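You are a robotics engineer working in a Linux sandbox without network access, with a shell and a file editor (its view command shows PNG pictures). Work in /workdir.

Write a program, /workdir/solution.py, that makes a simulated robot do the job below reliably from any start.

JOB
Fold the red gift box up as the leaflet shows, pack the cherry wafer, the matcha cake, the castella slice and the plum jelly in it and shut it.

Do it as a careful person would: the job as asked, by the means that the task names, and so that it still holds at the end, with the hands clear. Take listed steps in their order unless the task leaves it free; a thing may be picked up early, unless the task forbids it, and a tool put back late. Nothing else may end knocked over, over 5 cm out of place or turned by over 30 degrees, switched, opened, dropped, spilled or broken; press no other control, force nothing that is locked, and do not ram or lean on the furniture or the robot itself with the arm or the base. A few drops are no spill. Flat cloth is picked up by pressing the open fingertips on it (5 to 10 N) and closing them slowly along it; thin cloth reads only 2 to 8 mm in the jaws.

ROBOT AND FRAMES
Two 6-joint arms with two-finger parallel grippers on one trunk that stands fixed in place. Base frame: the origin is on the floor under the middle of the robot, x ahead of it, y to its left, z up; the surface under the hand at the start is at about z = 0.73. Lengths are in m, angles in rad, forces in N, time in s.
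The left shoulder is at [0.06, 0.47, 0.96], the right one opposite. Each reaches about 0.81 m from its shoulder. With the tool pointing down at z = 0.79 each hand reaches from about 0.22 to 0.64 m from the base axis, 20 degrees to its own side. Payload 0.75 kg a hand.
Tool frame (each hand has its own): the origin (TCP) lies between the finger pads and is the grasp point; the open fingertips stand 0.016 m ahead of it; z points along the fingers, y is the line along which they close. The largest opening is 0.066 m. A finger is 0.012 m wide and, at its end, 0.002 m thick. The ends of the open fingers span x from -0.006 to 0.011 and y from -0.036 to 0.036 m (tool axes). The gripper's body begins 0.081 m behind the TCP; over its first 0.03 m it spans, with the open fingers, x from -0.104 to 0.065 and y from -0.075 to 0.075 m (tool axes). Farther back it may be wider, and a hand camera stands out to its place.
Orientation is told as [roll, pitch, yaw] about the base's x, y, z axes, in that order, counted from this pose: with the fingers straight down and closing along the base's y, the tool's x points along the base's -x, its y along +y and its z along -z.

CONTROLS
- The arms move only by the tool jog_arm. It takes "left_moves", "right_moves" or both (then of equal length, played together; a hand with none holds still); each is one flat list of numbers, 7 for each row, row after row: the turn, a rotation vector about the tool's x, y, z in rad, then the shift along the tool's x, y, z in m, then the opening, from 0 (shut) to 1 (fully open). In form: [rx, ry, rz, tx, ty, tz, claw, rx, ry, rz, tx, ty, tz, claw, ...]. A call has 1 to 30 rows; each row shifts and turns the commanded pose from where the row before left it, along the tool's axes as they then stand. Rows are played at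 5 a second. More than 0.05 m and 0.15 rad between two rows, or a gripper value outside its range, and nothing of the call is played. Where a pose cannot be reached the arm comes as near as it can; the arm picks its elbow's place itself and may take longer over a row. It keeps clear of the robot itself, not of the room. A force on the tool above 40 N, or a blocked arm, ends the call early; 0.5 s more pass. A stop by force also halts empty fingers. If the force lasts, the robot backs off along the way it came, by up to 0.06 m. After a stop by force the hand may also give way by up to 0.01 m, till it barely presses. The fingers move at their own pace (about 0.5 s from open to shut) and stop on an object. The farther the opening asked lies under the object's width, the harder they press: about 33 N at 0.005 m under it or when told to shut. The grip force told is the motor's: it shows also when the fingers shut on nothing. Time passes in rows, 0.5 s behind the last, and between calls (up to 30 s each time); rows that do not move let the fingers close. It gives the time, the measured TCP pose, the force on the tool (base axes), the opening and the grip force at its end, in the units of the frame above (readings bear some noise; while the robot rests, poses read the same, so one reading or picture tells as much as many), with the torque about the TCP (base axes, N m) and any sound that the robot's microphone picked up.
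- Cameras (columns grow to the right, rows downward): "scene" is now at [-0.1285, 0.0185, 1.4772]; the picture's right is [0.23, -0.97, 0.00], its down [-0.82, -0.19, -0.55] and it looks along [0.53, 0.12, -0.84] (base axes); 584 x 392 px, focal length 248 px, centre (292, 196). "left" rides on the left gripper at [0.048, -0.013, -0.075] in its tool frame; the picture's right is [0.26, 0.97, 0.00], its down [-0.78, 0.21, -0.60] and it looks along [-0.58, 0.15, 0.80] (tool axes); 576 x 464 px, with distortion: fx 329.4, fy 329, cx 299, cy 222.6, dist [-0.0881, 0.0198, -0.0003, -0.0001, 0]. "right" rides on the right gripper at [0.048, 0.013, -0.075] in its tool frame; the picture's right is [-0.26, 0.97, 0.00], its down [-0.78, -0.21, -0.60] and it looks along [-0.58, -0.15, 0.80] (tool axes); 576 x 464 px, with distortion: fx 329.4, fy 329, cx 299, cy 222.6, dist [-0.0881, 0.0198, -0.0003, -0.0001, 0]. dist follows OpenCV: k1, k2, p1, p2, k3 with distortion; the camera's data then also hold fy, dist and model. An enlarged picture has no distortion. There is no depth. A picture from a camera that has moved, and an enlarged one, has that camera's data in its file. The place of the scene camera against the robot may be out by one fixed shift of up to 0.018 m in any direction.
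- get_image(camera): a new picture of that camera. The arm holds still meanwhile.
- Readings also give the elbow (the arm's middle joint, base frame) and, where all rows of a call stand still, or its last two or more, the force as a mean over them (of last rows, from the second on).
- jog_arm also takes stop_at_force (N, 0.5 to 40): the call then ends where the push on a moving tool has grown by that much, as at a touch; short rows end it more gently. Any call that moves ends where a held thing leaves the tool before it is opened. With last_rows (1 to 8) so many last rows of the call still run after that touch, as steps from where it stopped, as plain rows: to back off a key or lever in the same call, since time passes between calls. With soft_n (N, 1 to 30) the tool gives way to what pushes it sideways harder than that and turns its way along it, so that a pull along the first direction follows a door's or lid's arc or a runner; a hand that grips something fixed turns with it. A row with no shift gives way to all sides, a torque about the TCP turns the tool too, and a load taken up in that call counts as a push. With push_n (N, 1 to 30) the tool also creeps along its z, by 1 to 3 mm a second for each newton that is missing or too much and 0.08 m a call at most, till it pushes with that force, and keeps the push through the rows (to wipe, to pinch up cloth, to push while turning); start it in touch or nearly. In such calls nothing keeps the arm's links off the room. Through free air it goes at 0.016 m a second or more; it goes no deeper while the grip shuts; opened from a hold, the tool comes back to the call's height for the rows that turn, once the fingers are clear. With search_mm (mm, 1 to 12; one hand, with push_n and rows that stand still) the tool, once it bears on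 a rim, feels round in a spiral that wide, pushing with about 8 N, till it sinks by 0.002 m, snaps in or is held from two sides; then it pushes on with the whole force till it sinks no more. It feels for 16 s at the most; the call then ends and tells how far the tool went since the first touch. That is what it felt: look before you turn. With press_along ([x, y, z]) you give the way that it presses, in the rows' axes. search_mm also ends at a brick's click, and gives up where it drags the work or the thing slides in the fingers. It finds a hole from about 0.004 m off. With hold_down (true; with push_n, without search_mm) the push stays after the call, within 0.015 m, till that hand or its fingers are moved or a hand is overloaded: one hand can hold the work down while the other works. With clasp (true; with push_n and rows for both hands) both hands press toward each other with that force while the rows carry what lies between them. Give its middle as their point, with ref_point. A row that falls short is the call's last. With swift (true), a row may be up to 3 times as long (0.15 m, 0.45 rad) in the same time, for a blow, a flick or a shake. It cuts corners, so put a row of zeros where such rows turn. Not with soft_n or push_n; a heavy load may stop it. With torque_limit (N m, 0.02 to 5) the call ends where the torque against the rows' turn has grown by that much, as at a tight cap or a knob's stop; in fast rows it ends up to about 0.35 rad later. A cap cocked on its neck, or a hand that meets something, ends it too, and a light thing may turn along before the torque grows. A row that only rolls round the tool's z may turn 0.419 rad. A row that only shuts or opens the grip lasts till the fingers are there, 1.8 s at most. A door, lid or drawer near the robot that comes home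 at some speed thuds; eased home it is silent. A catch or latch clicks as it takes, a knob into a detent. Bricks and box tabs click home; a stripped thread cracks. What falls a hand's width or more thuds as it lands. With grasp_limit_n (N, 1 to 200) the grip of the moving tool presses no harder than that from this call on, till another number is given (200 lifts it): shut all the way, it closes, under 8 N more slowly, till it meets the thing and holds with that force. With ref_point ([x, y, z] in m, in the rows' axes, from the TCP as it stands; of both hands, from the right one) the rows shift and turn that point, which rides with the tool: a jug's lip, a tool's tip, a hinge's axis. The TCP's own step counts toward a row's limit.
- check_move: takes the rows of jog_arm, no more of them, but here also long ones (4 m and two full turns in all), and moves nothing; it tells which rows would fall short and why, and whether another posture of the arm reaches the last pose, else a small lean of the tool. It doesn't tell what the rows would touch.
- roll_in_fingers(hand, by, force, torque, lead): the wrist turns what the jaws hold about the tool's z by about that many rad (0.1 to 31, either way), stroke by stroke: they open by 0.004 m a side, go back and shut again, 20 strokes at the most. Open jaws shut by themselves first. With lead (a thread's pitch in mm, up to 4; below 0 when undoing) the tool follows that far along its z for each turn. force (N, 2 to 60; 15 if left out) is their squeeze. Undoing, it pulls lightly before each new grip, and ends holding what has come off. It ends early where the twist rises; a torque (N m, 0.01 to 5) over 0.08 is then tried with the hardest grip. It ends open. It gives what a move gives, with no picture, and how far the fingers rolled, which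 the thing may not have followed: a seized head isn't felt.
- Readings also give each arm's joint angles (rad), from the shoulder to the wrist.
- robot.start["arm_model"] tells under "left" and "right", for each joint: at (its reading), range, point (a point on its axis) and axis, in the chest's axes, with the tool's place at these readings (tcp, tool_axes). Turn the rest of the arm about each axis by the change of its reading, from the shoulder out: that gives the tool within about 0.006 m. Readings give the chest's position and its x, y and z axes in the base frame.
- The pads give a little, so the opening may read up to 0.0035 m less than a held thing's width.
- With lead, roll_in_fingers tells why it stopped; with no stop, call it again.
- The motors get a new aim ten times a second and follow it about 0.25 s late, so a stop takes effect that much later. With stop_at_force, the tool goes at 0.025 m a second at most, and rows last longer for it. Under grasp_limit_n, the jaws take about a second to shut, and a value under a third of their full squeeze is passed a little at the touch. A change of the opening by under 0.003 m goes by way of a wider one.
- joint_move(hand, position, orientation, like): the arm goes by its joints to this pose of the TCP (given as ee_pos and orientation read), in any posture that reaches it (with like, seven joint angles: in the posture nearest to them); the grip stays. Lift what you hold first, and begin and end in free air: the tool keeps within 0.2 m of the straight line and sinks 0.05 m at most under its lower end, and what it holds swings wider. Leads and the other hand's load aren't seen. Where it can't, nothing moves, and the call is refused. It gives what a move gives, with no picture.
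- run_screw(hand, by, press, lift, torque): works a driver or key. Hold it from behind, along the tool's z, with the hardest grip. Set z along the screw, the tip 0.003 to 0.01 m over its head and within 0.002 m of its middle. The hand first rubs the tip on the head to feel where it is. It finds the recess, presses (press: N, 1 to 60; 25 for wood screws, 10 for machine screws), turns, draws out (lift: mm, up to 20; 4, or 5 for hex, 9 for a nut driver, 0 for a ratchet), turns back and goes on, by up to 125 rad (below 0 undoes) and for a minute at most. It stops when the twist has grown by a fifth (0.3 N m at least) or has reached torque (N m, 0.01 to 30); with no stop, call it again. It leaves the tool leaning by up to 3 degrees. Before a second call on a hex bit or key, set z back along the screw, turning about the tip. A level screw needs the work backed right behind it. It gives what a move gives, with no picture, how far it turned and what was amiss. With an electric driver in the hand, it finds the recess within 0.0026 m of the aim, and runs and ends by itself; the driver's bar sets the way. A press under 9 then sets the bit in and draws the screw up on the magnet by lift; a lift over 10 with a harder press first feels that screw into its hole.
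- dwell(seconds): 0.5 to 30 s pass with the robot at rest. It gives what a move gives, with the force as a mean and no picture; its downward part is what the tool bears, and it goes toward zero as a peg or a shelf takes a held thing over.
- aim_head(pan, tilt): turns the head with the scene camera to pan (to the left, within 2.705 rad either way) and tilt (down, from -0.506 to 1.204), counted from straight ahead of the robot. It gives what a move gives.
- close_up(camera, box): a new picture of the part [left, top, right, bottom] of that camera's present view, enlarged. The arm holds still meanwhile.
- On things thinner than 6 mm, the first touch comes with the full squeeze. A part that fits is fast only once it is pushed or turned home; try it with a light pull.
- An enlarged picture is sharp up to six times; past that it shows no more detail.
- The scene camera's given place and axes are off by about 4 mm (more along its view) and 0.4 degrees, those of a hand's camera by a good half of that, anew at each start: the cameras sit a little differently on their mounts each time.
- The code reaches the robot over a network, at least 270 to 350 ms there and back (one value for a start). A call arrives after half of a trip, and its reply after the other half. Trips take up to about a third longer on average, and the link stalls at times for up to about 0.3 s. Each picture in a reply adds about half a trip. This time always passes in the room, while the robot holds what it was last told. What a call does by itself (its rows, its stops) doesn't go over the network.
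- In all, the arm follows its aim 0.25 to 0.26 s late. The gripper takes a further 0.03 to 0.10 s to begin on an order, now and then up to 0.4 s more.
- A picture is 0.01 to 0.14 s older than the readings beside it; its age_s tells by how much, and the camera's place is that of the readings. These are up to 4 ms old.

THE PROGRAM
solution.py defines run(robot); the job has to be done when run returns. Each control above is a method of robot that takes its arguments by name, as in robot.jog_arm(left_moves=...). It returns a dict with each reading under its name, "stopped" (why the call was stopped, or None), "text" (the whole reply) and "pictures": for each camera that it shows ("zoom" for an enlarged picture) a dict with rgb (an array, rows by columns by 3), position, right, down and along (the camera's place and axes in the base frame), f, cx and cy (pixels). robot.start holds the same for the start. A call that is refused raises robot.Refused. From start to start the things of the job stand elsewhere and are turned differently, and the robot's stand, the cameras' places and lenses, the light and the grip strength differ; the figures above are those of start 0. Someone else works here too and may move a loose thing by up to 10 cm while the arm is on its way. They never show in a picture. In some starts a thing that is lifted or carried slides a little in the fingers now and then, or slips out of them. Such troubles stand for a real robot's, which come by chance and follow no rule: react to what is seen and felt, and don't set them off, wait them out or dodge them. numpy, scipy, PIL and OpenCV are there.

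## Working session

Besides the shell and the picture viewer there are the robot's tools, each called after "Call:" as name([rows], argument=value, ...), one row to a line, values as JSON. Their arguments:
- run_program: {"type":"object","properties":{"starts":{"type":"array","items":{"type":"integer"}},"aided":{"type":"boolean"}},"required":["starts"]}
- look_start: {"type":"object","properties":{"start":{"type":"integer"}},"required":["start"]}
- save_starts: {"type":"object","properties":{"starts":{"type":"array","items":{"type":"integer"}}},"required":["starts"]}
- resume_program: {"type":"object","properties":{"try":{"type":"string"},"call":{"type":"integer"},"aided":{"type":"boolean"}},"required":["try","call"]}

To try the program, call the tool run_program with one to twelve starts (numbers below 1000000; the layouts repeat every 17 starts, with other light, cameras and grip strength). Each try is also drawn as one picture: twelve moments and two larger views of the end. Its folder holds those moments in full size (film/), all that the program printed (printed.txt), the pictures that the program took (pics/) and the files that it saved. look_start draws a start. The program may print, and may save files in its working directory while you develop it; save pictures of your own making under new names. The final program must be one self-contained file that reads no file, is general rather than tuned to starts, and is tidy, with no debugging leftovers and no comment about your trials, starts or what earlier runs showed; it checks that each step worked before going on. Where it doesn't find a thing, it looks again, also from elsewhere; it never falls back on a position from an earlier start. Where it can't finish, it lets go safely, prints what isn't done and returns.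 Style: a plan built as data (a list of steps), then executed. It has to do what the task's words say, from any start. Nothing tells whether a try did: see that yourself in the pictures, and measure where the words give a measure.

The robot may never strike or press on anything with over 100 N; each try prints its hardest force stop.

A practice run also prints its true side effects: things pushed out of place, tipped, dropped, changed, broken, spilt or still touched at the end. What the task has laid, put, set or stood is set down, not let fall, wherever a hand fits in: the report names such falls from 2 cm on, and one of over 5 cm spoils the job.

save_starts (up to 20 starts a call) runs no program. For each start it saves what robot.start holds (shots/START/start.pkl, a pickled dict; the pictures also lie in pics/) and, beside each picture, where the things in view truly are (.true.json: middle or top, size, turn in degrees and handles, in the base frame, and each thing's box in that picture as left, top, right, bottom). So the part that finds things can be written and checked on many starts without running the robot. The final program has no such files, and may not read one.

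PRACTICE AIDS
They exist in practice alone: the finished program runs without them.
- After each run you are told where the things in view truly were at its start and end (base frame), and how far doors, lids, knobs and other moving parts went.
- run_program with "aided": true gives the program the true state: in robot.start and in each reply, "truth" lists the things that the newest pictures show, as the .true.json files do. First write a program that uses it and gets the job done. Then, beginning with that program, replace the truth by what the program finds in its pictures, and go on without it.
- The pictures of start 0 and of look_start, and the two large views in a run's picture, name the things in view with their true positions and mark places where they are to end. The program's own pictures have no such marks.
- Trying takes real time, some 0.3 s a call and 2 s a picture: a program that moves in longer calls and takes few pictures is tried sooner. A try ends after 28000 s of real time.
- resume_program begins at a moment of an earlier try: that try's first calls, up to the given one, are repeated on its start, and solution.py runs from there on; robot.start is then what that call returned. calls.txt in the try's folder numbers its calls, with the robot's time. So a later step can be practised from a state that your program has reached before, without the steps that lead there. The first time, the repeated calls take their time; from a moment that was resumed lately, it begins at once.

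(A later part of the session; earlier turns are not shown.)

Call:
run_program(starts=[47,48,50,51,52,53,54,55,56,58,59,62], aided=true)

```text
start 47: the program ran to its end; ended at 1782 s after 667 calls; force stops 0; side effects: none; picture: runs/081_start47/film.png
truly, at the start (base frame, m): red gift box middle [0.396, 0.076, 0.731], turned 147.0 degrees; cherry wafer middle [0.387, 0.398, 0.743], turned -44.0 degrees; red gift box inside top [0.395, 0.074, 0.733], turned 147.0 degrees; matcha cake middle [0.35, -0.353, 0.743], turned -117.0 degrees; castella slice middle [0.46, 0.467, 0.743], turned -49.0 degrees; plum jelly middle [0.442, -0.392, 0.743], turned -108.0 degrees; red gift box right front ear middle [0.359, 0.229, 0.731], turned to -0.0 degrees (shut 90.0, open 0.0); red gift box inner wall middle [0.484, 0.209, 0.731], turned to -0.0 degrees (shut 90.0, open 0.0); red gift box wall top middle [0.469, 0.187, 0.731], turned to -0.0 degrees (shut 90.0, open 0.0); red gift box front wall middle [0.454, 0.164, 0.731], turned to -0.0 degrees (shut 90.0, open 0.0); black sweets tray middle [0.424, 0.433, 0.737], turned -47.0 degrees; red gift box back wall middle [0.338, -0.013, 0.731], turned to -0.0 degrees (shut 90.0, open 0.0); red gift box lid middle [0.283, -0.097, 0.731], turned to -0.0 degrees (shut 90.0, open 0.0); red gift box left back ear middle [0.435, -0.076, 0.731], turned to 0.0 degrees (shut 90.0, open 0.0); red gift box right side middle [0.3, 0.139, 0.731], turned to 0.0 degrees (shut 90.0, open 0.0); red gift box left lid wing middle [0.37, -0.157, 0.731], turned to 0.0 degrees (shut 90.0, open 0.0)
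truly, at the end (base frame, m): red gift box middle [0.365, 0.069, 0.731], turned 175.0 degrees; cherry wafer middle [0.332, 0.108, 0.742], turned -96.0 degrees; red gift box inside top [0.365, 0.067, 0.733], turned 175.0 degrees; matcha cake middle [0.331, 0.04, 0.742], turned 175.0 degrees; castella slice middle [0.402, 0.095, 0.742], turned -6.0 degrees; brown sweets tray middle [0.396, -0.377, 0.737], turned -111.0 degrees; black sweets tray middle [0.424, 0.433, 0.737], turned -47.0 degrees; red gift box wall top middle [0.373, 0.147, 0.78], turned to 85.0 degrees (shut 90.0, open 0.0); red gift box front wall middle [0.373, 0.151, 0.756], turned to 89.4 degrees (shut 90.0, open 0.0); red gift box inner wall middle [0.373, 0.143, 0.756], turned to 94.2 degrees (shut 90.0, open 0.0); red gift box lid flap middle [0.372, 0.139, 0.754], turned to 84.9 degrees (shut 90.0, open 0.0); red gift box right side middle [0.274, 0.078, 0.756], turned to 89.7 degrees (shut 90.0, open 0.0); red gift box right lid wing middle [0.28, 0.072, 0.758], turned to 95.1 degrees (shut 90.0, open 0.0); red gift box lid middle [0.365, 0.062, 0.776], turned to 94.8 degrees (shut 90.0, open 0.0); folded orange t-shirt middle [0.47, -0.461, 0.559], turned -89.0 degrees
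truly, parts that move: red gift box right front ear turns from 90 (shut) to 0 (open) degrees: -0 at the start, -56.3 to 144.5 on the way, 89.6 at the end; red gift box inner wall turns from 90 (shut) to 0 (open) degrees: -0 at the start, -0 to 104.6 on the way, 94.2 at the end; red gift box wall top turns from 90 (shut) to 0 (open) degrees: -0 at the start, -0.2 to 97.7 on the way, 85 at the end; red gift box front wall turns from 90 (shut) to 0 (open) degrees: -0 at the start, -0.1 to 90.5 on the way, 89.4 at the end; red gift box back wall turns from 90 (shut) to 0 (open) degrees: -0 at the start, -5.4 to 90.6 on the way, 87.6 at the end; red gift box lid turns from 90 (shut) to 0 (open) degrees: -0 at the start, -1.9 to 94.8 on the way, 94.8 at the end; red gift box left back ear turns from 90 (shut) to 0 (open) degrees: 0 at the start, -68.5 to 157.2 on the way, 89.5 at the end; red gift box right side turns from 90 (shut) to 0 (open) degrees: 0 at the start, -0.2 to 155.8 on the way, 89.7 at the end

start 48: the program ran to its end; ended at 1533 s after 590 calls; force stops 0; side effects: none; picture: runs/081_start48/film.png
truly, at the start (base frame, m): red gift box middle [0.451, 0.02, 0.731], turned -15.0 degrees; cherry wafer middle [0.365, 0.398, 0.743], turned -49.0 degrees; red gift box inside top [0.452, 0.021, 0.733], turned -15.0 degrees; matcha cake middle [0.386, -0.332, 0.743], turned -157.0 degrees; castella slice middle [0.444, 0.459, 0.743], turned -54.0 degrees; plum jelly middle [0.431, -0.421, 0.743], turned -148.0 degrees; red gift box inner wall middle [0.41, -0.135, 0.731], turned to 0.0 degrees (shut 90.0, open 0.0); red gift box wall top middle [0.417, -0.109, 0.731], turned to -0.0 degrees (shut 90.0, open 0.0); red gift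 box front wall middle [0.424, -0.083, 0.731], turned to -0.0 degrees (shut 90.0, open 0.0); red gift box left front ear middle [0.312, -0.055, 0.731], turned to -0.0 degrees (shut 90.0, open 0.0); red gift box left back ear middle [0.367, 0.151, 0.731], turned to 0.0 degrees (shut 90.0, open 0.0); red gift box right front ear middle [0.535, -0.114, 0.731], turned to -0.0 degrees (shut 90.0, open 0.0); red gift box left side middle [0.34, 0.049, 0.731], turned to 0.0 degrees (shut 90.0, open 0.0); brown sweets tray middle [0.409, -0.376, 0.737], turned -153.0 degrees; red gift box left lid wing middle [0.403, 0.249, 0.731], turned to 0.0 degrees (shut 90.0, open 0.0); red gift box back wall middle [0.478, 0.122, 0.731], turned to -0.0 degrees (shut 90.0, open 0.0)
truly, at the end (base frame, m): red gift box middle [0.368, -0.06, 0.731], turned 7.0 degrees; cherry wafer middle [0.326, -0.026, 0.742], turned 7.0 degrees; matcha cake middle [0.338, -0.095, 0.742], turned -169.0 degrees; castella slice middle [0.398, -0.024, 0.742], turned 7.0 degrees; black sweets tray middle [0.405, 0.429, 0.737], turned -52.0 degrees; brown sweets tray middle [0.409, -0.376, 0.737], turned -153.0 degrees; red gift box wall top middle [0.377, -0.138, 0.779], turned to 93.6 degrees (shut 90.0, open 0.0); red gift box front wall middle [0.378, -0.141, 0.756], turned to 89.4 degrees (shut 90.0, open 0.0); red gift box inner wall middle [0.377, -0.134, 0.755], turned to 85.5 degrees (shut 90.0, open 0.0); red gift box lid flap middle [0.376, -0.129, 0.753], turned to 84.8 degrees (shut 90.0, open 0.0); red gift box left side middle [0.277, -0.071, 0.756], turned to 89.6 degrees (shut 90.0, open 0.0); red gift box left lid wing middle [0.282, -0.065, 0.758], turned to 93.9 degrees (shut 90.0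, open 0.0); red gift box lid middle [0.367, -0.053, 0.776], turned to 94.8 degrees (shut 90.0, open 0.0)
truly, parts that move: red gift box inner wall turns from 90 (shut) to 0 (open) degrees: 0 at the start, 0 to 102.6 on the way, 85.5 at the end; red gift box wall top turns from 90 (shut) to 0 (open) degrees: -0 at the start, -0.3 to 97.9 on the way, 93.6 at the end; red gift box front wall turns from 90 (shut) to 0 (open) degrees: -0 at the start, -1.4 to 90.4 on the way, 89.4 at the end; red gift box left front ear turns from 90 (shut) to 0 (open) degrees: -0 at the start, -61.7 to 145.3 on the way, 89.7 at the end; red gift box left back ear turns from 90 (shut) to 0 (open) degrees: 0 at the start, -61.5 to 158 on the way, 89.7 at the end; red gift box right front ear turns from 90 (shut) to 0 (open) degrees: -0 at the start, -68.1 to 146.7 on the way, 89.6 at the end; red gift box left side turns from 90 (shut) to 0 (open) degrees: 0 at the start, -0.2 to 155.6 on the way, 89.6 at the end; red gift box left lid wing turns from 90 (shut) to 0 (open) degrees: 0 at the start, 0 to 163.5 on the way, 93.9 at the end

start 50: the program ran to its end; ended at 1614 s after 620 calls; force stops 0; side effects: none; picture: runs/081_start50/film.png
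truly, at the start (base frame, m): red gift box middle [0.454, -0.033, 0.731], turned -2.0 degrees; cherry wafer middle [0.415, 0.379, 0.743], turned 87.0 degrees; red gift box inside top [0.454, -0.031, 0.733], turned -2.0 degrees; matcha cake middle [0.459, -0.363, 0.743], turned -79.0 degrees; castella slice middle [0.315, 0.39, 0.743], turned 82.0 degrees; plum jelly middle [0.555, -0.337, 0.743], turned -70.0 degrees; red gift box left front ear middle [0.336, -0.137, 0.731], turned to -0.0 degrees (shut 90.0, open 0.0); red gift box inner wall middle [0.45, -0.193, 0.731], turned to 0.0 degrees (shut 90.0, open 0.0); red gift box wall top middle [0.45, -0.166, 0.731], turned to -0.0 degrees (shut 90.0, open 0.0); red gift box front wall middle [0.451, -0.139, 0.731], turned to -0.0 degrees (shut 90.0, open 0.0); red gift box left side middle [0.339, -0.029, 0.731], turned to 0.0 degrees (shut 90.0, open 0.0); brown sweets tray middle [0.507, -0.35, 0.737], turned -75.0 degrees; red gift box right front ear middle [0.567, -0.144, 0.731], turned to -0.0 degrees (shut 90.0, open 0.0); red gift box left lid wing middle [0.355, 0.18, 0.731], turned to 0.0 degrees (shut 90.0, open 0.0); red gift box left back ear middle [0.342, 0.076, 0.731], turned to 0.0 degrees (shut 90.0, open 0.0); red gift box lid middle [0.46, 0.173, 0.731], turned to 0.0 degrees (shut 90.0, open 0.0)
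truly, at the end (base frame, m): red gift box middle [0.358, -0.062, 0.731], turned 1.0 degrees; cherry wafer middle [0.319, -0.026, 0.742], turned 92.0 degrees; matcha cake middle [0.324, -0.093, 0.742], turned -179.0 degrees; castella slice middle [0.393, -0.031, 0.742], turned -179.0 degrees; black sweets tray middle [0.365, 0.385, 0.737], turned 84.0 degrees; brown sweets tray middle [0.507, -0.35, 0.737], turned -75.0 degrees; red gift box wall top middle [0.36, -0.141, 0.779], turned to 93.5 degrees (shut 90.0, open 0.0); red gift box front wall middle [0.36, -0.144, 0.756], turned to 89.4 degrees (shut 90.0, open 0.0); red gift box inner wall middle [0.36, -0.137, 0.755], turned to 85.7 degrees (shut 90.0, open 0.0); red gift box lid flap middle [0.36, -0.132, 0.754], turned to 85.2 degrees (shut 90.0, open 0.0); red gift box left side middle [0.267, -0.064, 0.756], turned to 89.7 degrees (shut 90.0, open 0.0); red gift box lid middle [0.358, -0.055, 0.777], turned to 94.5 degrees (shut 90.0, open 0.0); red gift box left lid wing middle [0.274, -0.059, 0.758], turned to 97.6 degrees (shut 90.0, open 0.0)
truly, parts that move: red gift box left front ear turns from 90 (shut) to 0 (open) degrees: -0 at the start, -63.6 to 146.1 on the way, 89.6 at the end; red gift box inner wall turns from 90 (shut) to 0 (open) degrees: 0 at the start, 0 to 102 on the way, 85.7 at the end; red gift box wall top turns from 90 (shut) to 0 (open) degrees: -0 at the start, -0.4 to 98.2 on the way, 93.5 at the end; red gift box front wall turns from 90 (shut) to 0 (open) degrees: -0 at the start, -0.8 to 90.5 on the way, 89.4 at the end; red gift box left side turns from 90 (shut) to 0 (open) degrees: 0 at the start, -0.2 to 156.2 on the way, 89.7 at the end; red gift box right front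 ear turns from 90 (shut) to 0 (open) degrees: -0 at the start, -40 to 145.9 on the way, 89.6 at the end; red gift box left lid wing turns from 90 (shut) to 0 (open) degrees: 0 at the start, 0 to 164.4 on the way, 97.6 at the end; red gift box left back ear turns from 90 (shut) to 0 (open) degrees: 0 at the start, -62.3 to 156.4 on the way, 90.7 at the end

start 51: the program ran to its end; ended at 1823 s after 685 calls; force stops 0; side effects: none; picture: runs/081_start51/film.png
truly, at the start (base frame, m): red gift box middle [0.409, -0.128, 0.731], turned 7.0 degrees; cherry wafer middle [0.332, 0.405, 0.743], turned -75.0 degrees; red gift box inside top [0.409, -0.127, 0.733], turned 7.0 degrees; matcha cake middle [0.465, -0.408, 0.743], turned 78.0 degrees; castella slice middle [0.43, 0.426, 0.743], turned -80.0 degrees; plum jelly middle [0.366, -0.395, 0.743], turned 87.0 degrees; red gift box lid middle [0.385, 0.077, 0.731], turned to 0.0 degrees (shut 90.0, open 0.0); red gift box lid flap middle [0.374, 0.172, 0.731], turned to 0.0 degrees (shut 90.0, open 0.0); red gift box right lid wing middle [0.49, 0.092, 0.731], turned to 0.0 degrees (shut 90.0, open 0.0); red gift box left lid wing middle [0.28, 0.068, 0.731], turned to 0.0 degrees (shut 90.0, open 0.0); red gift box back wall middle [0.397, -0.023, 0.731], turned to -0.0 degrees (shut 90.0, open 0.0); red gift box right back ear middle [0.512, -0.011, 0.731], turned to 0.0 degrees (shut 90.0, open 0.0); red gift box left back ear middle [0.282, -0.037, 0.731], turned to 0.0 degrees (shut 90.0, open 0.0); red gift box front wall middle [0.421, -0.233, 0.731], turned to -0.0 degrees (shut 90.0, open 0.0); red gift box left front ear middle [0.306, -0.248, 0.731], turned to -0.0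 degrees (shut 90.0, open 0.0); red gift box wall top middle [0.424, -0.261, 0.731], turned to -0.0 degrees (shut 90.0, open 0.0)
truly, at the end (base frame, m): red gift box middle [0.397, -0.052, 0.731], turned 19.0 degrees; cherry wafer middle [0.348, -0.047, 0.742], turned 27.0 degrees; red gift box inside top [0.397, -0.051, 0.733], turned 19.0 degrees; matcha cake middle [0.371, -0.099, 0.742], turned 26.0 degrees; castella slice middle [0.428, -0.027, 0.742], turned 7.0 degrees; plum jelly middle [0.434, -0.083, 0.742], turned 96.0 degrees; black sweets tray middle [0.381, 0.415, 0.737], turned -78.0 degrees; brown sweets tray middle [0.415, -0.401, 0.737], turned 82.0 degrees; red gift box lid flap middle [0.335, 0.131, 0.898], turned to 49.5 degrees (shut 90.0, open 0.0); red gift box lid middle [0.344, 0.103, 0.813], turned to 44.5 degrees (shut 90.0, open 0.0); red gift box right lid wing middle [0.429, 0.117, 0.824], turned to 96.7 degrees (shut 90.0, open 0.0); red gift box wall top middle [0.423, -0.127, 0.779], turned to 93.5 degrees (shut 90.0, open 0.0); red gift box front wall middle [0.424, -0.13, 0.756], turned to 89.4 degrees (shut 90.0, open 0.0); red gift box inner wall middle [0.421, -0.123, 0.755], turned to 85.6 degrees (shut 90.0, open 0.0); red gift box left lid wing middle [0.269, 0.062, 0.824], turned to 97.0 degrees (shut 90.0, open 0.0); red gift box left side middle [0.311, -0.082, 0.756], turned to 89.6 degrees (shut 90.0, open 0.0)
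truly, parts that move: red gift box lid turns from 90 (shut) to 0 (open) degrees: 0 at the start, -1.7 to 84.9 on the way, 44.5 at the end; red gift box lid flap turns from 90 (shut) to 0 (open) degrees: 0 at the start, 0 to 91.4 on the way, 49.5 at the end; red gift box right lid wing turns from 90 (shut) to 0 (open) degrees: 0 at the start, 0 to 162.8 on the way, 96.7 at the end; red gift box left lid wing turns from 90 (shut) to 0 (open) degrees: 0 at the start, 0 to 164.3 on the way, 97 at the end; red gift box back wall turns from 90 (shut) to 0 (open) degrees: -0 at the start, -2 to 39.1 on the way, 16.9 at the end; red gift box right back ear turns from 90 (shut) to 0 (open) degrees: 0 at the start, -67.8 to 156.1 on the way, 91.8 at the end; red gift box left back ear turns from 90 (shut) to 0 (open) degrees: 0 at the start, -57.6 to 157.8 on the way, 92.8 at the end; red gift box front wall turns from 90 (shut) to 0 (open) degrees: -0 at the start, -0.5 to 89.9 on the way, 89.4 at the end

start 52: the program ran to its end; ended at 1590 s after 611 calls; force stops 1, the hardest at 40 N; side effects: none; picture: runs/081_start52/film.png
truly, at the start (base frame, m): red gift box middle [0.452, -0.024, 0.731], turned 13.0 degrees; cherry wafer middle [0.396, 0.444, 0.743], turned -32.0 degrees; red gift box inside top [0.452, -0.023, 0.733], turned 13.0 degrees; matcha cake middle [0.349, -0.32, 0.743], turned 177.0 degrees; castella slice middle [0.454, 0.525, 0.743], turned -37.0 degrees; plum jelly middle [0.351, -0.42, 0.743], turned -174.0 degrees; red gift box left front ear middle [0.363, -0.155, 0.731], turned to -0.0 degrees (shut 90.0, open 0.0); red gift box lid middle [0.407, 0.177, 0.731], turned to 0.0 degrees (shut 90.0, open 0.0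); red gift box left side middle [0.34, -0.05, 0.731], turned to 0.0 degrees (shut 90.0, open 0.0); red gift box left lid wing middle [0.303, 0.157, 0.731], turned to 0.0 degrees (shut 90.0, open 0.0); red gift box lid flap middle [0.386, 0.27, 0.731], turned to 0.0 degrees (shut 90.0, open 0.0); red gift box back wall middle [0.429, 0.079, 0.731], turned to -0.0 degrees (shut 90.0, open 0.0); red gift box front wall middle [0.476, -0.128, 0.731], turned to -0.0 degrees (shut 90.0, open 0.0); red gift box right lid wing middle [0.509, 0.203, 0.731], turned to 0.0 degrees (shut 90.0, open 0.0); red gift box wall top middle [0.482, -0.154, 0.731], turned to -0.0 degrees (shut 90.0, open 0.0); red gift box left back ear middle [0.317, 0.053, 0.731], turned to 0.0 degrees (shut 90.0, open 0.0)
truly, at the end (base frame, m): red gift box middle [0.383, -0.067, 0.731], turned 9.0 degrees; cherry wafer middle [0.343, -0.036, 0.742], turned 9.0 degrees; matcha cake middle [0.352, -0.1, 0.742], turned -171.0 degrees; castella slice middle [0.413, -0.031, 0.742], turned 9.0 degrees; brown sweets tray middle [0.35, -0.37, 0.737], turned -179.0 degrees; black sweets tray middle [0.426, 0.485, 0.737], turned -35.0 degrees; red gift box wall top middle [0.395, -0.144, 0.779], turned to 91.2 degrees (shut 90.0, open 0.0); red gift box front wall middle [0.395, -0.148, 0.756], turned to 89.4 degrees (shut 90.0, open 0.0); red gift box inner wall middle [0.394, -0.141, 0.756], turned to 87.9 degrees (shut 90.0, open 0.0); red gift box lid flap middle [0.394, -0.136, 0.755], turned to 85.6 degrees (shut 90.0, open 0.0); red gift box left side middle [0.293, -0.08, 0.756], turned to 89.9 degrees (shut 90.0, open 0.0); red gift box left lid wing middle [0.298, -0.075, 0.759], turned to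 95.4 degrees (shut 90.0, open 0.0); red gift box lid middle [0.382, -0.06, 0.777], turned to 94.1 degrees (shut 90.0, open 0.0)
truly, parts that move: red gift box left front ear turns from 90 (shut) to 0 (open) degrees: -0 at the start, -52.5 to 146.3 on the way, 89.6 at the end; red gift box lid turns from 90 (shut) to 0 (open) degrees: 0 at the start, -2.2 to 94.1 on the way, 94.1 at the end; red gift box left side turns from 90 (shut) to 0 (open) degrees: 0 at the start, -0.2 to 152.9 on the way, 89.9 at the end; red gift box left lid wing turns from 90 (shut) to 0 (open) degrees: 0 at the start, 0 to 163.3 on the way, 95.4 at the end; red gift box lid flap turns from 90 (shut) to 0 (open) degrees: 0 at the start, 0 to 127.1 on the way, 85.6 at the end; red gift box back wall turns from 90 (shut) to 0 (open) degrees: -0 at the start, -4 to 90.6 on the way, 87.6 at the end; red gift box front wall turns from 90 (shut) to 0 (open) degrees: -0 at the start, -0.4 to 90.6 on the way, 89.4 at the end; red gift box right lid wing turns from 90 (shut) to 0 (open) degrees: 0 at the start, 0 to 156.5 on the way, 93.7 at the end

start 53: the program ran to its end; ended at 1688 s after 627 calls; force stops 0; side effects: none; picture: runs/081_start53/film.png
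truly, at the start (base frame, m): red gift box middle [0.453, 0.073, 0.731], turned 12.0 degrees; cherry wafer middle [0.369, 0.541, 0.743], turned -73.0 degrees; red gift box inside top [0.453, 0.075, 0.733], turned 12.0 degrees; matcha cake middle [0.522, -0.266, 0.743], turned 92.0 degrees; castella slice middle [0.465, 0.565, 0.743], turned -78.0 degrees; plum jelly middle [0.422, -0.277, 0.743], turned 101.0 degrees; red gift box lid flap middle [0.392, 0.369, 0.731], turned to 0.0 degrees (shut 90.0, open 0.0); red gift box lid middle [0.412, 0.275, 0.731], turned to 0.0 degrees (shut 90.0, open 0.0); red gift box right lid wing middle [0.514, 0.299, 0.731], turned to 0.0 degrees (shut 90.0, open 0.0); red gift box left lid wing middle [0.308, 0.257, 0.731], turned to 0.0 degrees (shut 90.0, open 0.0); red gift box left front ear middle [0.362, -0.055, 0.731], turned to -0.0 degrees (shut 90.0, open 0.0); red gift box left side middle [0.34, 0.05, 0.731], turned to 0.0 degrees (shut 90.0, open 0.0); red gift box back wall middle [0.432, 0.177, 0.731], turned to -0.0 degrees (shut 90.0, open 0.0); black sweets tray middle [0.417, 0.553, 0.737], turned -76.0 degrees; red gift box right back ear middle [0.545, 0.199, 0.731], turned to 0.0 degrees (shut 90.0, open 0.0); red gift box left back ear middle [0.319, 0.153, 0.731], turned to 0.0 degrees (shut 90.0, open 0.0)
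truly, at the end (base frame, m): red gift box middle [0.383, -0.053, 0.731], turned 7.0 degrees; cherry wafer middle [0.346, -0.02, 0.742], turned -86.0 degrees; matcha cake middle [0.352, -0.087, 0.742], turned 7.0 degrees; castella slice middle [0.416, -0.018, 0.742], turned 7.0 degrees; black sweets tray middle [0.417, 0.553, 0.737], turned -76.0 degrees; brown sweets tray middle [0.472, -0.271, 0.737], turned 96.0 degrees; red gift box wall top middle [0.392, -0.131, 0.779], turned to 92.2 degrees (shut 90.0, open 0.0); red gift box front wall middle [0.392, -0.134, 0.756], turned to 89.4 degrees (shut 90.0, open 0.0); red gift box inner wall middle [0.391, -0.127, 0.756], turned to 87.0 degrees (shut 90.0, open 0.0); red gift box lid flap middle [0.391, -0.123, 0.753], turned to 84.8 degrees (shut 90.0, open 0.0); red gift box left side middle [0.292, -0.064, 0.756], turned to 89.6 degrees (shut 90.0, open 0.0); red gift box left lid wing middle [0.297, -0.058, 0.758], turned to 95.5 degrees (shut 90.0, open 0.0); red gift box lid middle [0.382, -0.046, 0.776], turned to 94.9 degrees (shut 90.0, open 0.0)
truly, parts that move: red gift box lid flap turns from 90 (shut) to 0 (open) degrees: 0 at the start, 0 to 98.8 on the way, 84.8 at the end; red gift box lid turns from 90 (shut) to 0 (open) degrees: 0 at the start, -1.9 to 94.9 on the way, 94.9 at the end; red gift box right lid wing turns from 90 (shut) to 0 (open) degrees: 0 at the start, 0 to 162.7 on the way, 96.8 at the end; red gift box left lid wing turns from 90 (shut) to 0 (open) degrees: 0 at the start, 0 to 164.4 on the way, 95.5 at the end; red gift box left front ear turns from 90 (shut) to 0 (open) degrees: -0 at the start, -65.8 to 145.7 on the way, 89.6 at the end; red gift box left side turns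 from 90 (shut) to 0 (open) degrees: 0 at the start, -0.1 to 156.9 on the way, 89.6 at the end; red gift box back wall turns from 90 (shut) to 0 (open) degrees: -0 at the start, -3.2 to 90.5 on the way, 87.6 at the end; red gift box right back ear turns from 90 (shut) to 0 (open) degrees: 0 at the start, -68.6 to 156.4 on the way, 89.5 at the end

start 54: the program ran to its end; ended at 1968 s after 809 calls; force stops 0; side effects: gb sponge was dropped, not set down; cherry wafer was let fall 2 cm into its place; picture: runs/081_start54/film.png
truly, at the start (base frame, m): red gift box middle [0.495, -0.038, 0.731], turned 12.0 degrees; cherry wafer middle [0.364, 0.458, 0.743], turned 179.0 degrees; red gift box inside top [0.495, -0.036, 0.733], turned 12.0 degrees; matcha cake middle [0.445, -0.398, 0.743], turned 171.0 degrees; castella slice middle [0.357, 0.359, 0.743], turned 174.0 degrees; plum jelly middle [0.437, -0.497, 0.743], turned -180.0 degrees; red gift box left lid wing middle [0.348, 0.145, 0.731], turned to 0.0 degrees (shut 90.0, open 0.0); red gift box lid middle [0.452, 0.164, 0.731], turned to 0.0 degrees (shut 90.0, open 0.0); red gift box lid flap middle [0.432, 0.258, 0.731], turned to 0.0 degrees (shut 90.0, open 0.0); red gift box left back ear middle [0.36, 0.041, 0.731], turned to 0.0 degrees (shut 90.0, open 0.0); red gift box back wall middle [0.473, 0.066, 0.731], turned to -0.0 degrees (shut 90.0, open 0.0); red gift box right lid wing middle [0.555, 0.189, 0.731], turned to 0.0 degrees (shut 90.0, open 0.0); red gift box left front ear middle [0.404, -0.167, 0.731], turned to -0.0 degrees (shut 90.0, open 0.0); red gift box right back ear middle [0.586, 0.089, 0.731], turned to 0.0 degrees (shut 90.0, open 0.0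); red gift box left side middle [0.382, -0.062, 0.731], turned to 0.0 degrees (shut 90.0, open 0.0); black sweets tray middle [0.36, 0.408, 0.737], turned 176.0 degrees
truly, at the end (base frame, m): red gift box middle [0.326, -0.05, 0.731], turned -2.0 degrees; cherry wafer middle [0.29, 0.003, 0.742], turned 173.0 degrees; red gift box inside top [0.326, -0.048, 0.733], turned -2.0 degrees; matcha cake middle [0.289, -0.08, 0.742], turned -179.0 degrees; castella slice middle [0.323, -0.032, 0.752], turned -81.0 degrees; plum jelly middle [0.437, -0.497, 0.743], turned -180.0 degrees; black sweets tray middle [0.36, 0.408, 0.737], turned 176.0 degrees; brown sweets tray middle [0.441, -0.448, 0.737], turned 175.0 degrees; red gift box lid flap middle [0.336, 0.245, 0.748], turned to 52.0 degrees (shut 90.0, open 0.0); red gift box left lid wing middle [0.249, 0.162, 0.751], turned to 96.7 degrees (shut 90.0, open 0.0); red gift box wall top middle [0.324, -0.129, 0.78], turned to 82.6 degrees (shut 90.0, open 0.0); red gift box lid middle [0.333, 0.156, 0.732], turned to -1.4 degrees (shut 90.0, open 0.0); red gift box front wall middle [0.324, -0.132, 0.756], turned to 89.4 degrees (shut 90.0, open 0.0); red gift box right lid wing middle [0.418, 0.156, 0.751], turned to 97.6 degrees (shut 90.0, open 0.0); red gift box inner wall middle [0.324, -0.125, 0.757], turned to 96.5 degrees (shut 90.0, open 0.0); red gift box left side middle [0.234, -0.047, 0.756], turned to 88.8 degrees (shut 90.0, open 0.0)
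truly, parts that move: red gift box left lid wing turns from 90 (shut) to 0 (open) degrees: 0 at the start, 0 to 164.1 on the way, 96.7 at the end; red gift box lid turns from 90 (shut) to 0 (open) degrees: 0 at the start, -1.9 to 2.4 on the way, -1.4 at the end; red gift box lid flap turns from 90 (shut) to 0 (open) degrees: 0 at the start, 0 to 91.6 on the way, 52 at the end; red gift box left back ear turns from 90 (shut) to 0 (open) degrees: 0 at the start, -45 to 156.9 on the way, 83.8 at the end; red gift box back wall turns from 90 (shut) to 0 (open) degrees: -0 at the start, -2 to 17.8 on the way, 1.3 at the end; red gift box right lid wing turns from 90 (shut) to 0 (open) degrees: 0 at the start, 0 to 162.9 on the way, 97.6 at the end; red gift box left front ear turns from 90 (shut) to 0 (open) degrees: -0 at the start, -44.6 to 145.4 on the way, 89.6 at the end; red gift box right back ear turns from 90 (shut) to 0 (open) degrees: 0 at the start, -56.7 to 156.5 on the way, 91.5 at the end

start 55: the program ran to its end; ended at 1619 s after 585 calls; force stops 0; side effects: none; picture: runs/081_start55/film.png
truly, at the start (base frame, m): red gift box middle [0.496, 0.012, 0.731], turned -10.0 degrees; cherry wafer middle [0.578, 0.45, 0.743], turned 77.0 degrees; red gift box inside top [0.496, 0.014, 0.733], turned -10.0 degrees; matcha cake middle [0.46, -0.378, 0.743], turned 28.0 degrees; castella slice middle [0.481, 0.478, 0.743], turned 72.0 degrees; plum jelly middle [0.407, -0.293, 0.743], turned 37.0 degrees; red gift box left front ear middle [0.363, -0.074, 0.731], turned to -0.0 degrees (shut 90.0, open 0.0); red gift box left back ear middle [0.4, 0.136, 0.731], turned to 0.0 degrees (shut 90.0, open 0.0); red gift box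 inner wall middle [0.468, -0.146, 0.731], turned to 0.0 degrees (shut 90.0, open 0.0); red gift box wall top middle [0.473, -0.119, 0.731], turned to -0.0 degrees (shut 90.0, open 0.0); red gift box left side middle [0.382, 0.032, 0.731], turned to 0.0 degrees (shut 90.0, open 0.0); red gift box left lid wing middle [0.428, 0.237, 0.731], turned to 0.0 degrees (shut 90.0, open 0.0); red gift box front wall middle [0.477, -0.092, 0.731], turned to -0.0 degrees (shut 90.0, open 0.0); red gift box back wall middle [0.514, 0.116, 0.731], turned to -0.0 degrees (shut 90.0, open 0.0); red gift box lid middle [0.531, 0.215, 0.731], turned to 0.0 degrees (shut 90.0, open 0.0); brown sweets tray middle [0.434, -0.336, 0.737], turned 32.0 degrees
truly, at the end (base frame, m): red gift box middle [0.471, -0.032, 0.731], turned -10.0 degrees; cherry wafer middle [0.578, 0.45, 0.743], turned 77.0 degrees; red gift box inside top [0.471, -0.03, 0.733], turned -10.0 degrees; matcha cake middle [0.46, -0.378, 0.743], turned 28.0 degrees; castella slice middle [0.481, 0.478, 0.743], turned 72.0 degrees; plum jelly middle [0.407, -0.293, 0.743], turned 37.0 degrees; brown sweets tray middle [0.434, -0.336, 0.737], turned 32.0 degrees; black sweets tray middle [0.529, 0.464, 0.737], turned 74.0 degrees; red gift box left lid wing middle [0.405, 0.192, 0.737], turned to 17.0 degrees (shut 90.0, open 0.0); red gift box lid flap middle [0.524, 0.266, 0.732], turned to 0.8 degrees (shut 90.0, open 0.0); red gift box lid middle [0.507, 0.171, 0.731], turned to -0.0 degrees (shut 90.0, open 0.0); red gift box wall top middle [0.457, -0.109, 0.78], turned to 81.0 degrees (shut 90.0, open 0.0); red gift box left front ear middle [0.395, -0.098, 0.756], turned to 89.6 degrees (shut 90.0, open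 0.0); red gift box front wall middle [0.457, -0.113, 0.756], turned to 89.5 degrees (shut 90.0, open 0.0); red gift box inner wall middle [0.458, -0.106, 0.757], turned to 98.1 degrees (shut 90.0, open 0.0); red gift box right front ear middle [0.519, -0.12, 0.756], turned to 89.6 degrees (shut 90.0, open 0.0)
truly, parts that move: red gift box left front ear turns from 90 (shut) to 0 (open) degrees: -0 at the start, -51.9 to 147.1 on the way, 89.6 at the end; red gift box left back ear turns from 90 (shut) to 0 (open) degrees: 0 at the start, -52.3 to 157.5 on the way, 92.1 at the end; red gift box inner wall turns from 90 (shut) to 0 (open) degrees: 0 at the start, 0 to 119.3 on the way, 98.1 at the end; red gift box wall top turns from 90 (shut) to 0 (open) degrees: -0 at the start, -0.2 to 81.4 on the way, 81 at the end; red gift box left side turns from 90 (shut) to 0 (open) degrees: 0 at the start, 0 to 154.5 on the way, 88.8 at the end; red gift box left lid wing turns from 90 (shut) to 0 (open) degrees: 0 at the start, 0 to 35.8 on the way, 17 at the end; red gift box front wall turns from 90 (shut) to 0 (open) degrees: -0 at the start, -0.5 to 90.8 on the way, 89.5 at the end; red gift box back wall turns from 90 (shut) to 0 (open) degrees: -0 at the start, -2.5 to 6.5 on the way, 0 at the end

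start 56: the program ran to its end; ended at 1472 s after 566 calls; force stops 0; side effects: none; picture: runs/081_start56/film.png
truly, at the start (base frame, m): red gift box middle [0.482, 0.017, 0.731], turned 0.0 degrees; cherry wafer middle [0.461, 0.462, 0.743], turned -107.0 degrees; red gift box inside top [0.482, 0.018, 0.733], turned 0.0 degrees; matcha cake middle [0.464, -0.337, 0.743], turned 151.0 degrees; castella slice middle [0.555, 0.428, 0.743], turned -112.0 degrees; plum jelly middle [0.422, -0.428, 0.743], turned 160.0 degrees; red gift box left lid wing middle [0.376, 0.226, 0.731], turned to 0.0 degrees (shut 90.0, open 0.0); red gift box left front ear middle [0.366, -0.091, 0.731], turned to -0.0 degrees (shut 90.0, open 0.0); red gift box left back ear middle [0.366, 0.122, 0.731], turned to 0.0 degrees (shut 90.0, open 0.0); red gift box lid middle [0.482, 0.223, 0.731], turned to 0.0 degrees (shut 90.0, open 0.0); red gift box left side middle [0.366, 0.017, 0.731], turned to 0.0 degrees (shut 90.0, open 0.0); red gift box lid flap middle [0.482, 0.319, 0.731], turned to 0.0 degrees (shut 90.0, open 0.0); red gift box back wall middle [0.482, 0.123, 0.731], turned to -0.0 degrees (shut 90.0, open 0.0); red gift box front wall middle [0.482, -0.089, 0.731], turned to -0.0 degrees (shut 90.0, open 0.0); red gift box wall top middle [0.482, -0.116, 0.731], turned to -0.0 degrees (shut 90.0, open 0.0); red gift box inner wall middle [0.482, -0.143, 0.731], turned to -0.0 degrees (shut 90.0, open 0.0)
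truly, at the end (base frame, m): red gift box middle [0.349, -0.043, 0.731], turned 6.0 degrees; cherry wafer middle [0.308, -0.009, 0.742], turned -84.0 degrees; red gift box inside top [0.349, -0.041, 0.733], turned 6.0 degrees; matcha cake middle [0.319, -0.077, 0.742], turned -173.0 degrees; castella slice middle [0.379, -0.009, 0.742], turned -174.0 degrees; brown sweets tray middle [0.443, -0.382, 0.737], turned 155.0 degrees; black sweets tray middle [0.508, 0.445, 0.737], turned -110.0 degrees; red gift box wall top middle [0.357, -0.121, 0.779], turned to 93.7 degrees (shut 90.0, open 0.0); red gift box front wall middle [0.358, -0.124, 0.756], turned to 89.4 degrees (shut 90.0, open 0.0); red gift box inner wall middle [0.357, -0.117, 0.755], turned to 85.4 degrees (shut 90.0, open 0.0); red gift box lid flap middle [0.357, -0.112, 0.753], turned to 84.8 degrees (shut 90.0, open 0.0); red gift box left side middle [0.258, -0.052, 0.756], turned to 90.1 degrees (shut 90.0, open 0.0); red gift box left lid wing middle [0.265, -0.047, 0.758], turned to 98.4 degrees (shut 90.0, open 0.0); red gift box lid middle [0.348, -0.036, 0.776], turned to 94.9 degrees (shut 90.0, open 0.0)
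truly, parts that move: red gift box left lid wing turns from 90 (shut) to 0 (open) degrees: 0 at the start, 0 to 164.8 on the way, 98.4 at the end; red gift box left front ear turns from 90 (shut) to 0 (open) degrees: -0 at the start, -49 to 145.9 on the way, 89.6 at the end; red gift box left back ear turns from 90 (shut) to 0 (open) degrees: 0 at the start, -49.4 to 157.4 on the way, 89.4 at the end; red gift box lid turns from 90 (shut) to 0 (open) degrees: 0 at the start, -1.9 to 94.9 on the way, 94.9 at the end; red gift box left side turns from 90 (shut) to 0 (open) degrees: 0 at the start, -0.2 to 153.6 on the way, 90.1 at the end; red gift box lid flap turns from 90 (shut) to 0 (open) degrees: 0 at the start, 0 to 118.3 on the way, 84.8 at the end; red gift box back wall turns from 90 (shut) to 0 (open) degrees: -0 at the start, -1.1 to 90.6 on the way, 87.6 at the end; red gift box front wall turns from 90 (shut) to 0 (open) degrees: -0 at the start, -0.1 to 90.6 on the way, 89.4 at the end

start 58: the program ran to its end; ended at 2751 s after 1037 calls; force stops 3, the hardest at 44 N; side effects: none; picture: runs/081_start58/film.png
truly, at the start (base frame, m): red gift box middle [0.454, 0.147, 0.731], turned -176.0 degrees; cherry wafer middle [0.346, 0.446, 0.743], turned -55.0 degrees; red gift box inside top [0.454, 0.145, 0.733], turned -176.0 degrees; matcha cake middle [0.466, -0.293, 0.743], turned 177.0 degrees; castella slice middle [0.431, 0.498, 0.743], turned -60.0 degrees; plum jelly middle [0.468, -0.393, 0.743], turned -174.0 degrees; red gift box inner wall middle [0.443, 0.307, 0.731], turned to -0.0 degrees (shut 90.0, open 0.0); red gift box wall top middle [0.445, 0.28, 0.731], turned to -0.0 degrees (shut 90.0,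 open 0.0); red gift box front wall middle [0.447, 0.253, 0.731], turned to -0.0 degrees (shut 90.0, open 0.0); red gift box left front ear middle [0.562, 0.262, 0.731], turned to -0.0 degrees (shut 90.0, open 0.0); black sweets tray middle [0.389, 0.472, 0.737], turned -58.0 degrees; gift box leaflet middle [0.746, 0.321, 0.863], turned -88.0 degrees; red gift box right front ear middle [0.331, 0.246, 0.731], turned to -0.0 degrees (shut 90.0, open 0.0); red gift box left side middle [0.569, 0.155, 0.731], turned to 0.0 degrees (shut 90.0, open 0.0); red gift box right side middle [0.338, 0.139, 0.731], turned to 0.0 degrees (shut 90.0, open 0.0); red gift box right lid wing middle [0.363, -0.069, 0.731], turned to 0.0 degrees (shut 90.0, open 0.0)
truly, at the end (base frame, m): red gift box middle [0.441, 0.067, 0.731], turned 161.0 degrees; cherry wafer middle [0.428, 0.115, 0.742], turned -21.0 degrees; red gift box inside top [0.44, 0.066, 0.733], turned 161.0 degrees; matcha cake middle [0.415, 0.053, 0.742], turned 146.0 degrees; castella slice middle [0.483, 0.088, 0.742], turned -9.0 degrees; plum jelly middle [0.481, 0.033, 0.742], turned 170.0 degrees; black sweets tray middle [0.389, 0.472, 0.737], turned -58.0 degrees; brown sweets tray middle [0.467, -0.343, 0.737], turned -179.0 degrees; red gift box wall top middle [0.466, 0.142, 0.78], turned to 89.4 degrees (shut 90.0, open 0.0); red gift box front wall middle [0.467, 0.145, 0.756], turned to 89.4 degrees (shut 90.0, open 0.0); red gift box inner wall middle [0.465, 0.138, 0.756], turned to 89.7 degrees (shut 90.0, open 0.0); red gift box right side middle [0.354, 0.097, 0.756], turned to 89.3 degrees (shut 90.0, open 0.0); red gift box lid middle [0.401, -0.047, 0.819], turned to 82.9 degrees (shut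 90.0, open 0.0); red gift box lid flap middle [0.409, -0.024, 0.905], turned to 51.1 degrees (shut 90.0, open 0.0); red gift box left lid wing middle [0.5, -0.083, 0.822], turned to -8.5 degrees (shut 90.0, open 0.0); folded orange t-shirt middle [0.47, -0.411, 0.559], turned -89.0 degrees
truly, parts that move: red gift box inner wall turns from 90 (shut) to 0 (open) degrees: -0 at the start, -0 to 109.3 on the way, 89.7 at the end; red gift box wall top turns from 90 (shut) to 0 (open) degrees: -0 at the start, -0.1 to 97.9 on the way, 89.4 at the end; red gift box front wall turns from 90 (shut) to 0 (open) degrees: -0 at the start, -2.2 to 90.6 on the way, 89.4 at the end; red gift box left front ear turns from 90 (shut) to 0 (open) degrees: -0 at the start, -40 to 146.6 on the way, 89.6 at the end; red gift box right front ear turns from 90 (shut) to 0 (open) degrees: -0 at the start, -67.9 to 146.7 on the way, 89.6 at the end; red gift box left side turns from 90 (shut) to 0 (open) degrees: 0 at the start, -0.1 to 151.3 on the way, 89.4 at the end; red gift box right side turns from 90 (shut) to 0 (open) degrees: 0 at the start, -0.1 to 157.5 on the way, 89.3 at the end; red gift box right lid wing turns from 90 (shut) to 0 (open) degrees: 0 at the start, 0 to 164 on the way, 97.2 at the end

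start 59: the program ran to its end; ended at 1734 s after 658 calls; force stops 0; side effects: none; picture: runs/081_start59/film.png
truly, at the start (base frame, m): red gift box middle [0.443, 0.129, 0.731], turned 177.0 degrees; cherry wafer middle [0.333, 0.535, 0.743], turned -61.0 degrees; red gift box inside top [0.443, 0.128, 0.733], turned 177.0 degrees; matcha cake middle [0.47, -0.29, 0.743], turned 77.0 degrees; castella slice middle [0.423, 0.578, 0.743], turned -66.0 degrees; plum jelly middle [0.371, -0.274, 0.743], turned 86.0 degrees; red gift box right back ear middle [0.323, 0.029, 0.731], turned to 0.0 degrees (shut 90.0, open 0.0); red gift box right lid wing middle [0.328, -0.075, 0.731], turned to 0.0 degrees (shut 90.0, open 0.0); red gift box back wall middle [0.438, 0.024, 0.731], turned to -0.0 degrees (shut 90.0, open 0.0); red gift box lid middle [0.433, -0.077, 0.731], turned to 0.0 degrees (shut 90.0, open 0.0); red gift box right side middle [0.327, 0.135, 0.731], turned to 0.0 degrees (shut 90.0, open 0.0); red gift box lid flap middle [0.429, -0.173, 0.731], turned to 0.0 degrees (shut 90.0, open 0.0); red gift box left lid wing middle [0.539, -0.085, 0.731], turned to 0.0 degrees (shut 90.0, open 0.0); red gift box left back ear middle [0.553, 0.019, 0.731], turned to 0.0 degrees (shut 90.0, open 0.0); red gift box right front ear middle [0.332, 0.242, 0.731], turned to -0.0 degrees (shut 90.0, open 0.0); red gift box wall top middle [0.449, 0.262, 0.731], turned to -0.0 degrees (shut 90.0, open 0.0)
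truly, at the end (base frame, m): red gift box middle [0.362, 0.125, 0.731], turned -156.0 degrees; cherry wafer middle [0.313, 0.143, 0.742], turned 24.0 degrees; red gift box inside top [0.362, 0.124, 0.733], turned -156.0 degrees; matcha cake middle [0.342, 0.08, 0.742], turned 26.0 degrees; castella slice middle [0.378, 0.164, 0.742], turned 25.0 degrees; black sweets tray middle [0.378, 0.557, 0.737], turned -64.0 degrees; brown sweets tray middle [0.42, -0.282, 0.737], turned 81.0 degrees; red gift box wall top middle [0.33, 0.197, 0.78], turned to 88.5 degrees (shut 90.0, open 0.0); red gift box front wall middle [0.328, 0.2, 0.756], turned to 89.4 degrees (shut 90.0, open 0.0); red gift box inner wall middle [0.331, 0.194, 0.756], turned to 90.7 degrees (shut 90.0, open 0.0); red gift box lid flap middle [0.333, 0.189, 0.753], turned to 84.8 degrees (shut 90.0, open 0.0); red gift box left side middle [0.445, 0.163, 0.756], turned to 89.7 degrees (shut 90.0, open 0.0); red gift box lid middle [0.365, 0.119, 0.776], turned to 94.9 degrees (shut 90.0, open 0.0); red gift box right lid wing middle [0.286, 0.087, 0.758], turned to 96.6 degrees (shut 90.0, open 0.0); red gift box right side middle [0.278, 0.088, 0.756], turned to 89.7 degrees (shut 90.0, open 0.0)
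truly, parts that move: red gift box right back ear turns from 90 (shut) to 0 (open) degrees: 0 at the start, -53.2 to 157.4 on the way, 89.5 at the end; red gift box right lid wing turns from 90 (shut) to 0 (open) degrees: 0 at the start, 0 to 164.4 on the way, 96.6 at the end; red gift box back wall turns from 90 (shut) to 0 (open) degrees: -0 at the start, -2 to 90.6 on the way, 87.6 at the end; red gift box lid turns from 90 (shut) to 0 (open) degrees: 0 at the start, -1.9 to 94.9 on the way, 94.9 at the end; red gift box right side turns from 90 (shut) to 0 (open) degrees: 0 at the start, -0.1 to 153.1 on the way, 89.7 at the end; red gift box lid flap turns from 90 (shut) to 0 (open) degrees: 0 at the start, 0 to 101.4 on the way, 84.8 at the end; red gift box left lid wing turns from 90 (shut) to 0 (open) degrees: 0 at the start, 0 to 161.5 on the way, 96 at the end; red gift box left back ear turns from 90 (shut) to 0 (open) degrees: 0 at the start, -64.8 to 156.5 on the way, 89.4 at the end

start 62: the program ran to its end; ended at 1418 s after 541 calls; force stops 5, the hardest at 40 N; side effects: none; picture: runs/081_start62/film.png
truly, at the start (base frame, m): red gift box middle [0.451, 0.027, 0.732], turned 175.0 degrees; cherry wafer middle [0.449, 0.45, 0.743], turned -114.0 degrees; red gift box inside top [0.451, 0.025, 0.733], turned 175.0 degrees; matcha cake middle [0.41, -0.464, 0.743], turned 18.0 degrees; castella slice middle [0.539, 0.405, 0.743], turned -119.0 degrees; plum jelly middle [0.372, -0.371, 0.743], turned 27.0 degrees; red gift box right front ear middle [0.345, 0.144, 0.732], turned to -0.0 degrees (shut 90.0, open 0.0); red gift box wall top middle [0.463, 0.16, 0.731], turned to 0.0 degrees (shut 90.0, open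 0.0); red gift box inner wall middle [0.465, 0.186, 0.731], turned to 0.0 degrees (shut 90.0, open 0.0); red gift box front wall middle [0.46, 0.132, 0.732], turned to -0.0 degrees (shut 90.0, open 0.0); red gift box right side middle [0.336, 0.037, 0.732], turned to -0.0 degrees (shut 90.0, open 0.0); red gift box right lid wing middle [0.327, -0.172, 0.732], turned to 0.0 degrees (shut 90.0, open 0.0); red gift box right back ear middle [0.326, -0.067, 0.731], turned to 0.0 degrees (shut 90.0, open 0.0); red gift box left front ear middle [0.576, 0.124, 0.732], turned to -0.0 degrees (shut 90.0, open 0.0); red gift box lid middle [0.432, -0.179, 0.732], turned to -0.0 degrees (shut 90.0, open 0.0); red gift box back wall middle [0.441, -0.078, 0.732], turned to 0.0 degrees (shut 90.0, open 0.0)
truly, at the end (base frame, m): red gift box middle [0.364, 0.047, 0.731], turned 171.0 degrees; cherry wafer middle [0.449, 0.45, 0.743], turned -114.0 degrees; red gift box inside top [0.364, 0.045, 0.733], turned 171.0 degrees; matcha cake middle [0.41, -0.473, 0.743], turned 18.0 degrees; castella slice middle [0.539, 0.405, 0.743], turned -119.0 degrees; plum jelly middle [0.373, -0.38, 0.743], turned 27.0 degrees; brown sweets tray middle [0.391, -0.427, 0.737], turned 22.0 degrees; red gift box lid flap middle [0.319, -0.252, 0.735], turned to 0.1 degrees (shut 90.0, open 0.0); black sweets tray middle [0.494, 0.428, 0.737], turned -117.0 degrees; red gift box inner wall middle [0.38, 0.153, 0.803], turned to 26.9 degrees (shut 90.0, open 0.0); red gift box wall top middle [0.38, 0.153, 0.776], turned to 8.0 degrees (shut 90.0, open 0.0); red gift box right front ear middle [0.302, 0.13, 0.765], turned to 101.3 degrees (shut 90.0, open 0.0); red gift box lid middle [0.333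, -0.157, 0.734], turned to -0.6 degrees (shut 90.0, open 0.0); red gift box front wall middle [0.378, 0.14, 0.752], turned to 59.1 degrees (shut 90.0, open 0.0); red gift box left lid wing middle [0.437, -0.176, 0.734], turned to 0.1 degrees (shut 90.0, open 0.0); red gift box right lid wing middle [0.229, -0.144, 0.734], turned to 0.9 degrees (shut 90.0, open 0.0)
truly, parts that move: red gift box right front ear turns from 90 (shut) to 0 (open) degrees: -0 at the start, -32.7 to 172 on the way, 101.3 at the end; red gift box wall top turns from 90 (shut) to 0 (open) degrees: 0 at the start, -14.5 to 43 on the way, 8 at the end; red gift box inner wall turns from 90 (shut) to 0 (open) degrees: 0 at the start, 0 to 52.8 on the way, 26.9 at the end; red gift box front wall turns from 90 (shut) to 0 (open) degrees: -0 at the start, -1.1 to 102.9 on the way, 59.1 at the end; red gift box right side turns from 90 (shut) to 0 (open) degrees: -0 at the start, -0.2 to 149.4 on the way, 67.5 at the end; red gift box right lid wing turns from 90 (shut) to 0 (open) degrees: 0 at the start, 0 to 1.5 on the way, 0.9 at the end; red gift box right back ear turns from 90 (shut) to 0 (open) degrees: 0 at the start, -33.2 to 158 on the way, 91.7 at the end; red gift box left front ear turns from 90 (shut) to 0 (open) degrees: -0 at the start, -70 to 152.1 on the way, 89.9 at the end
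```

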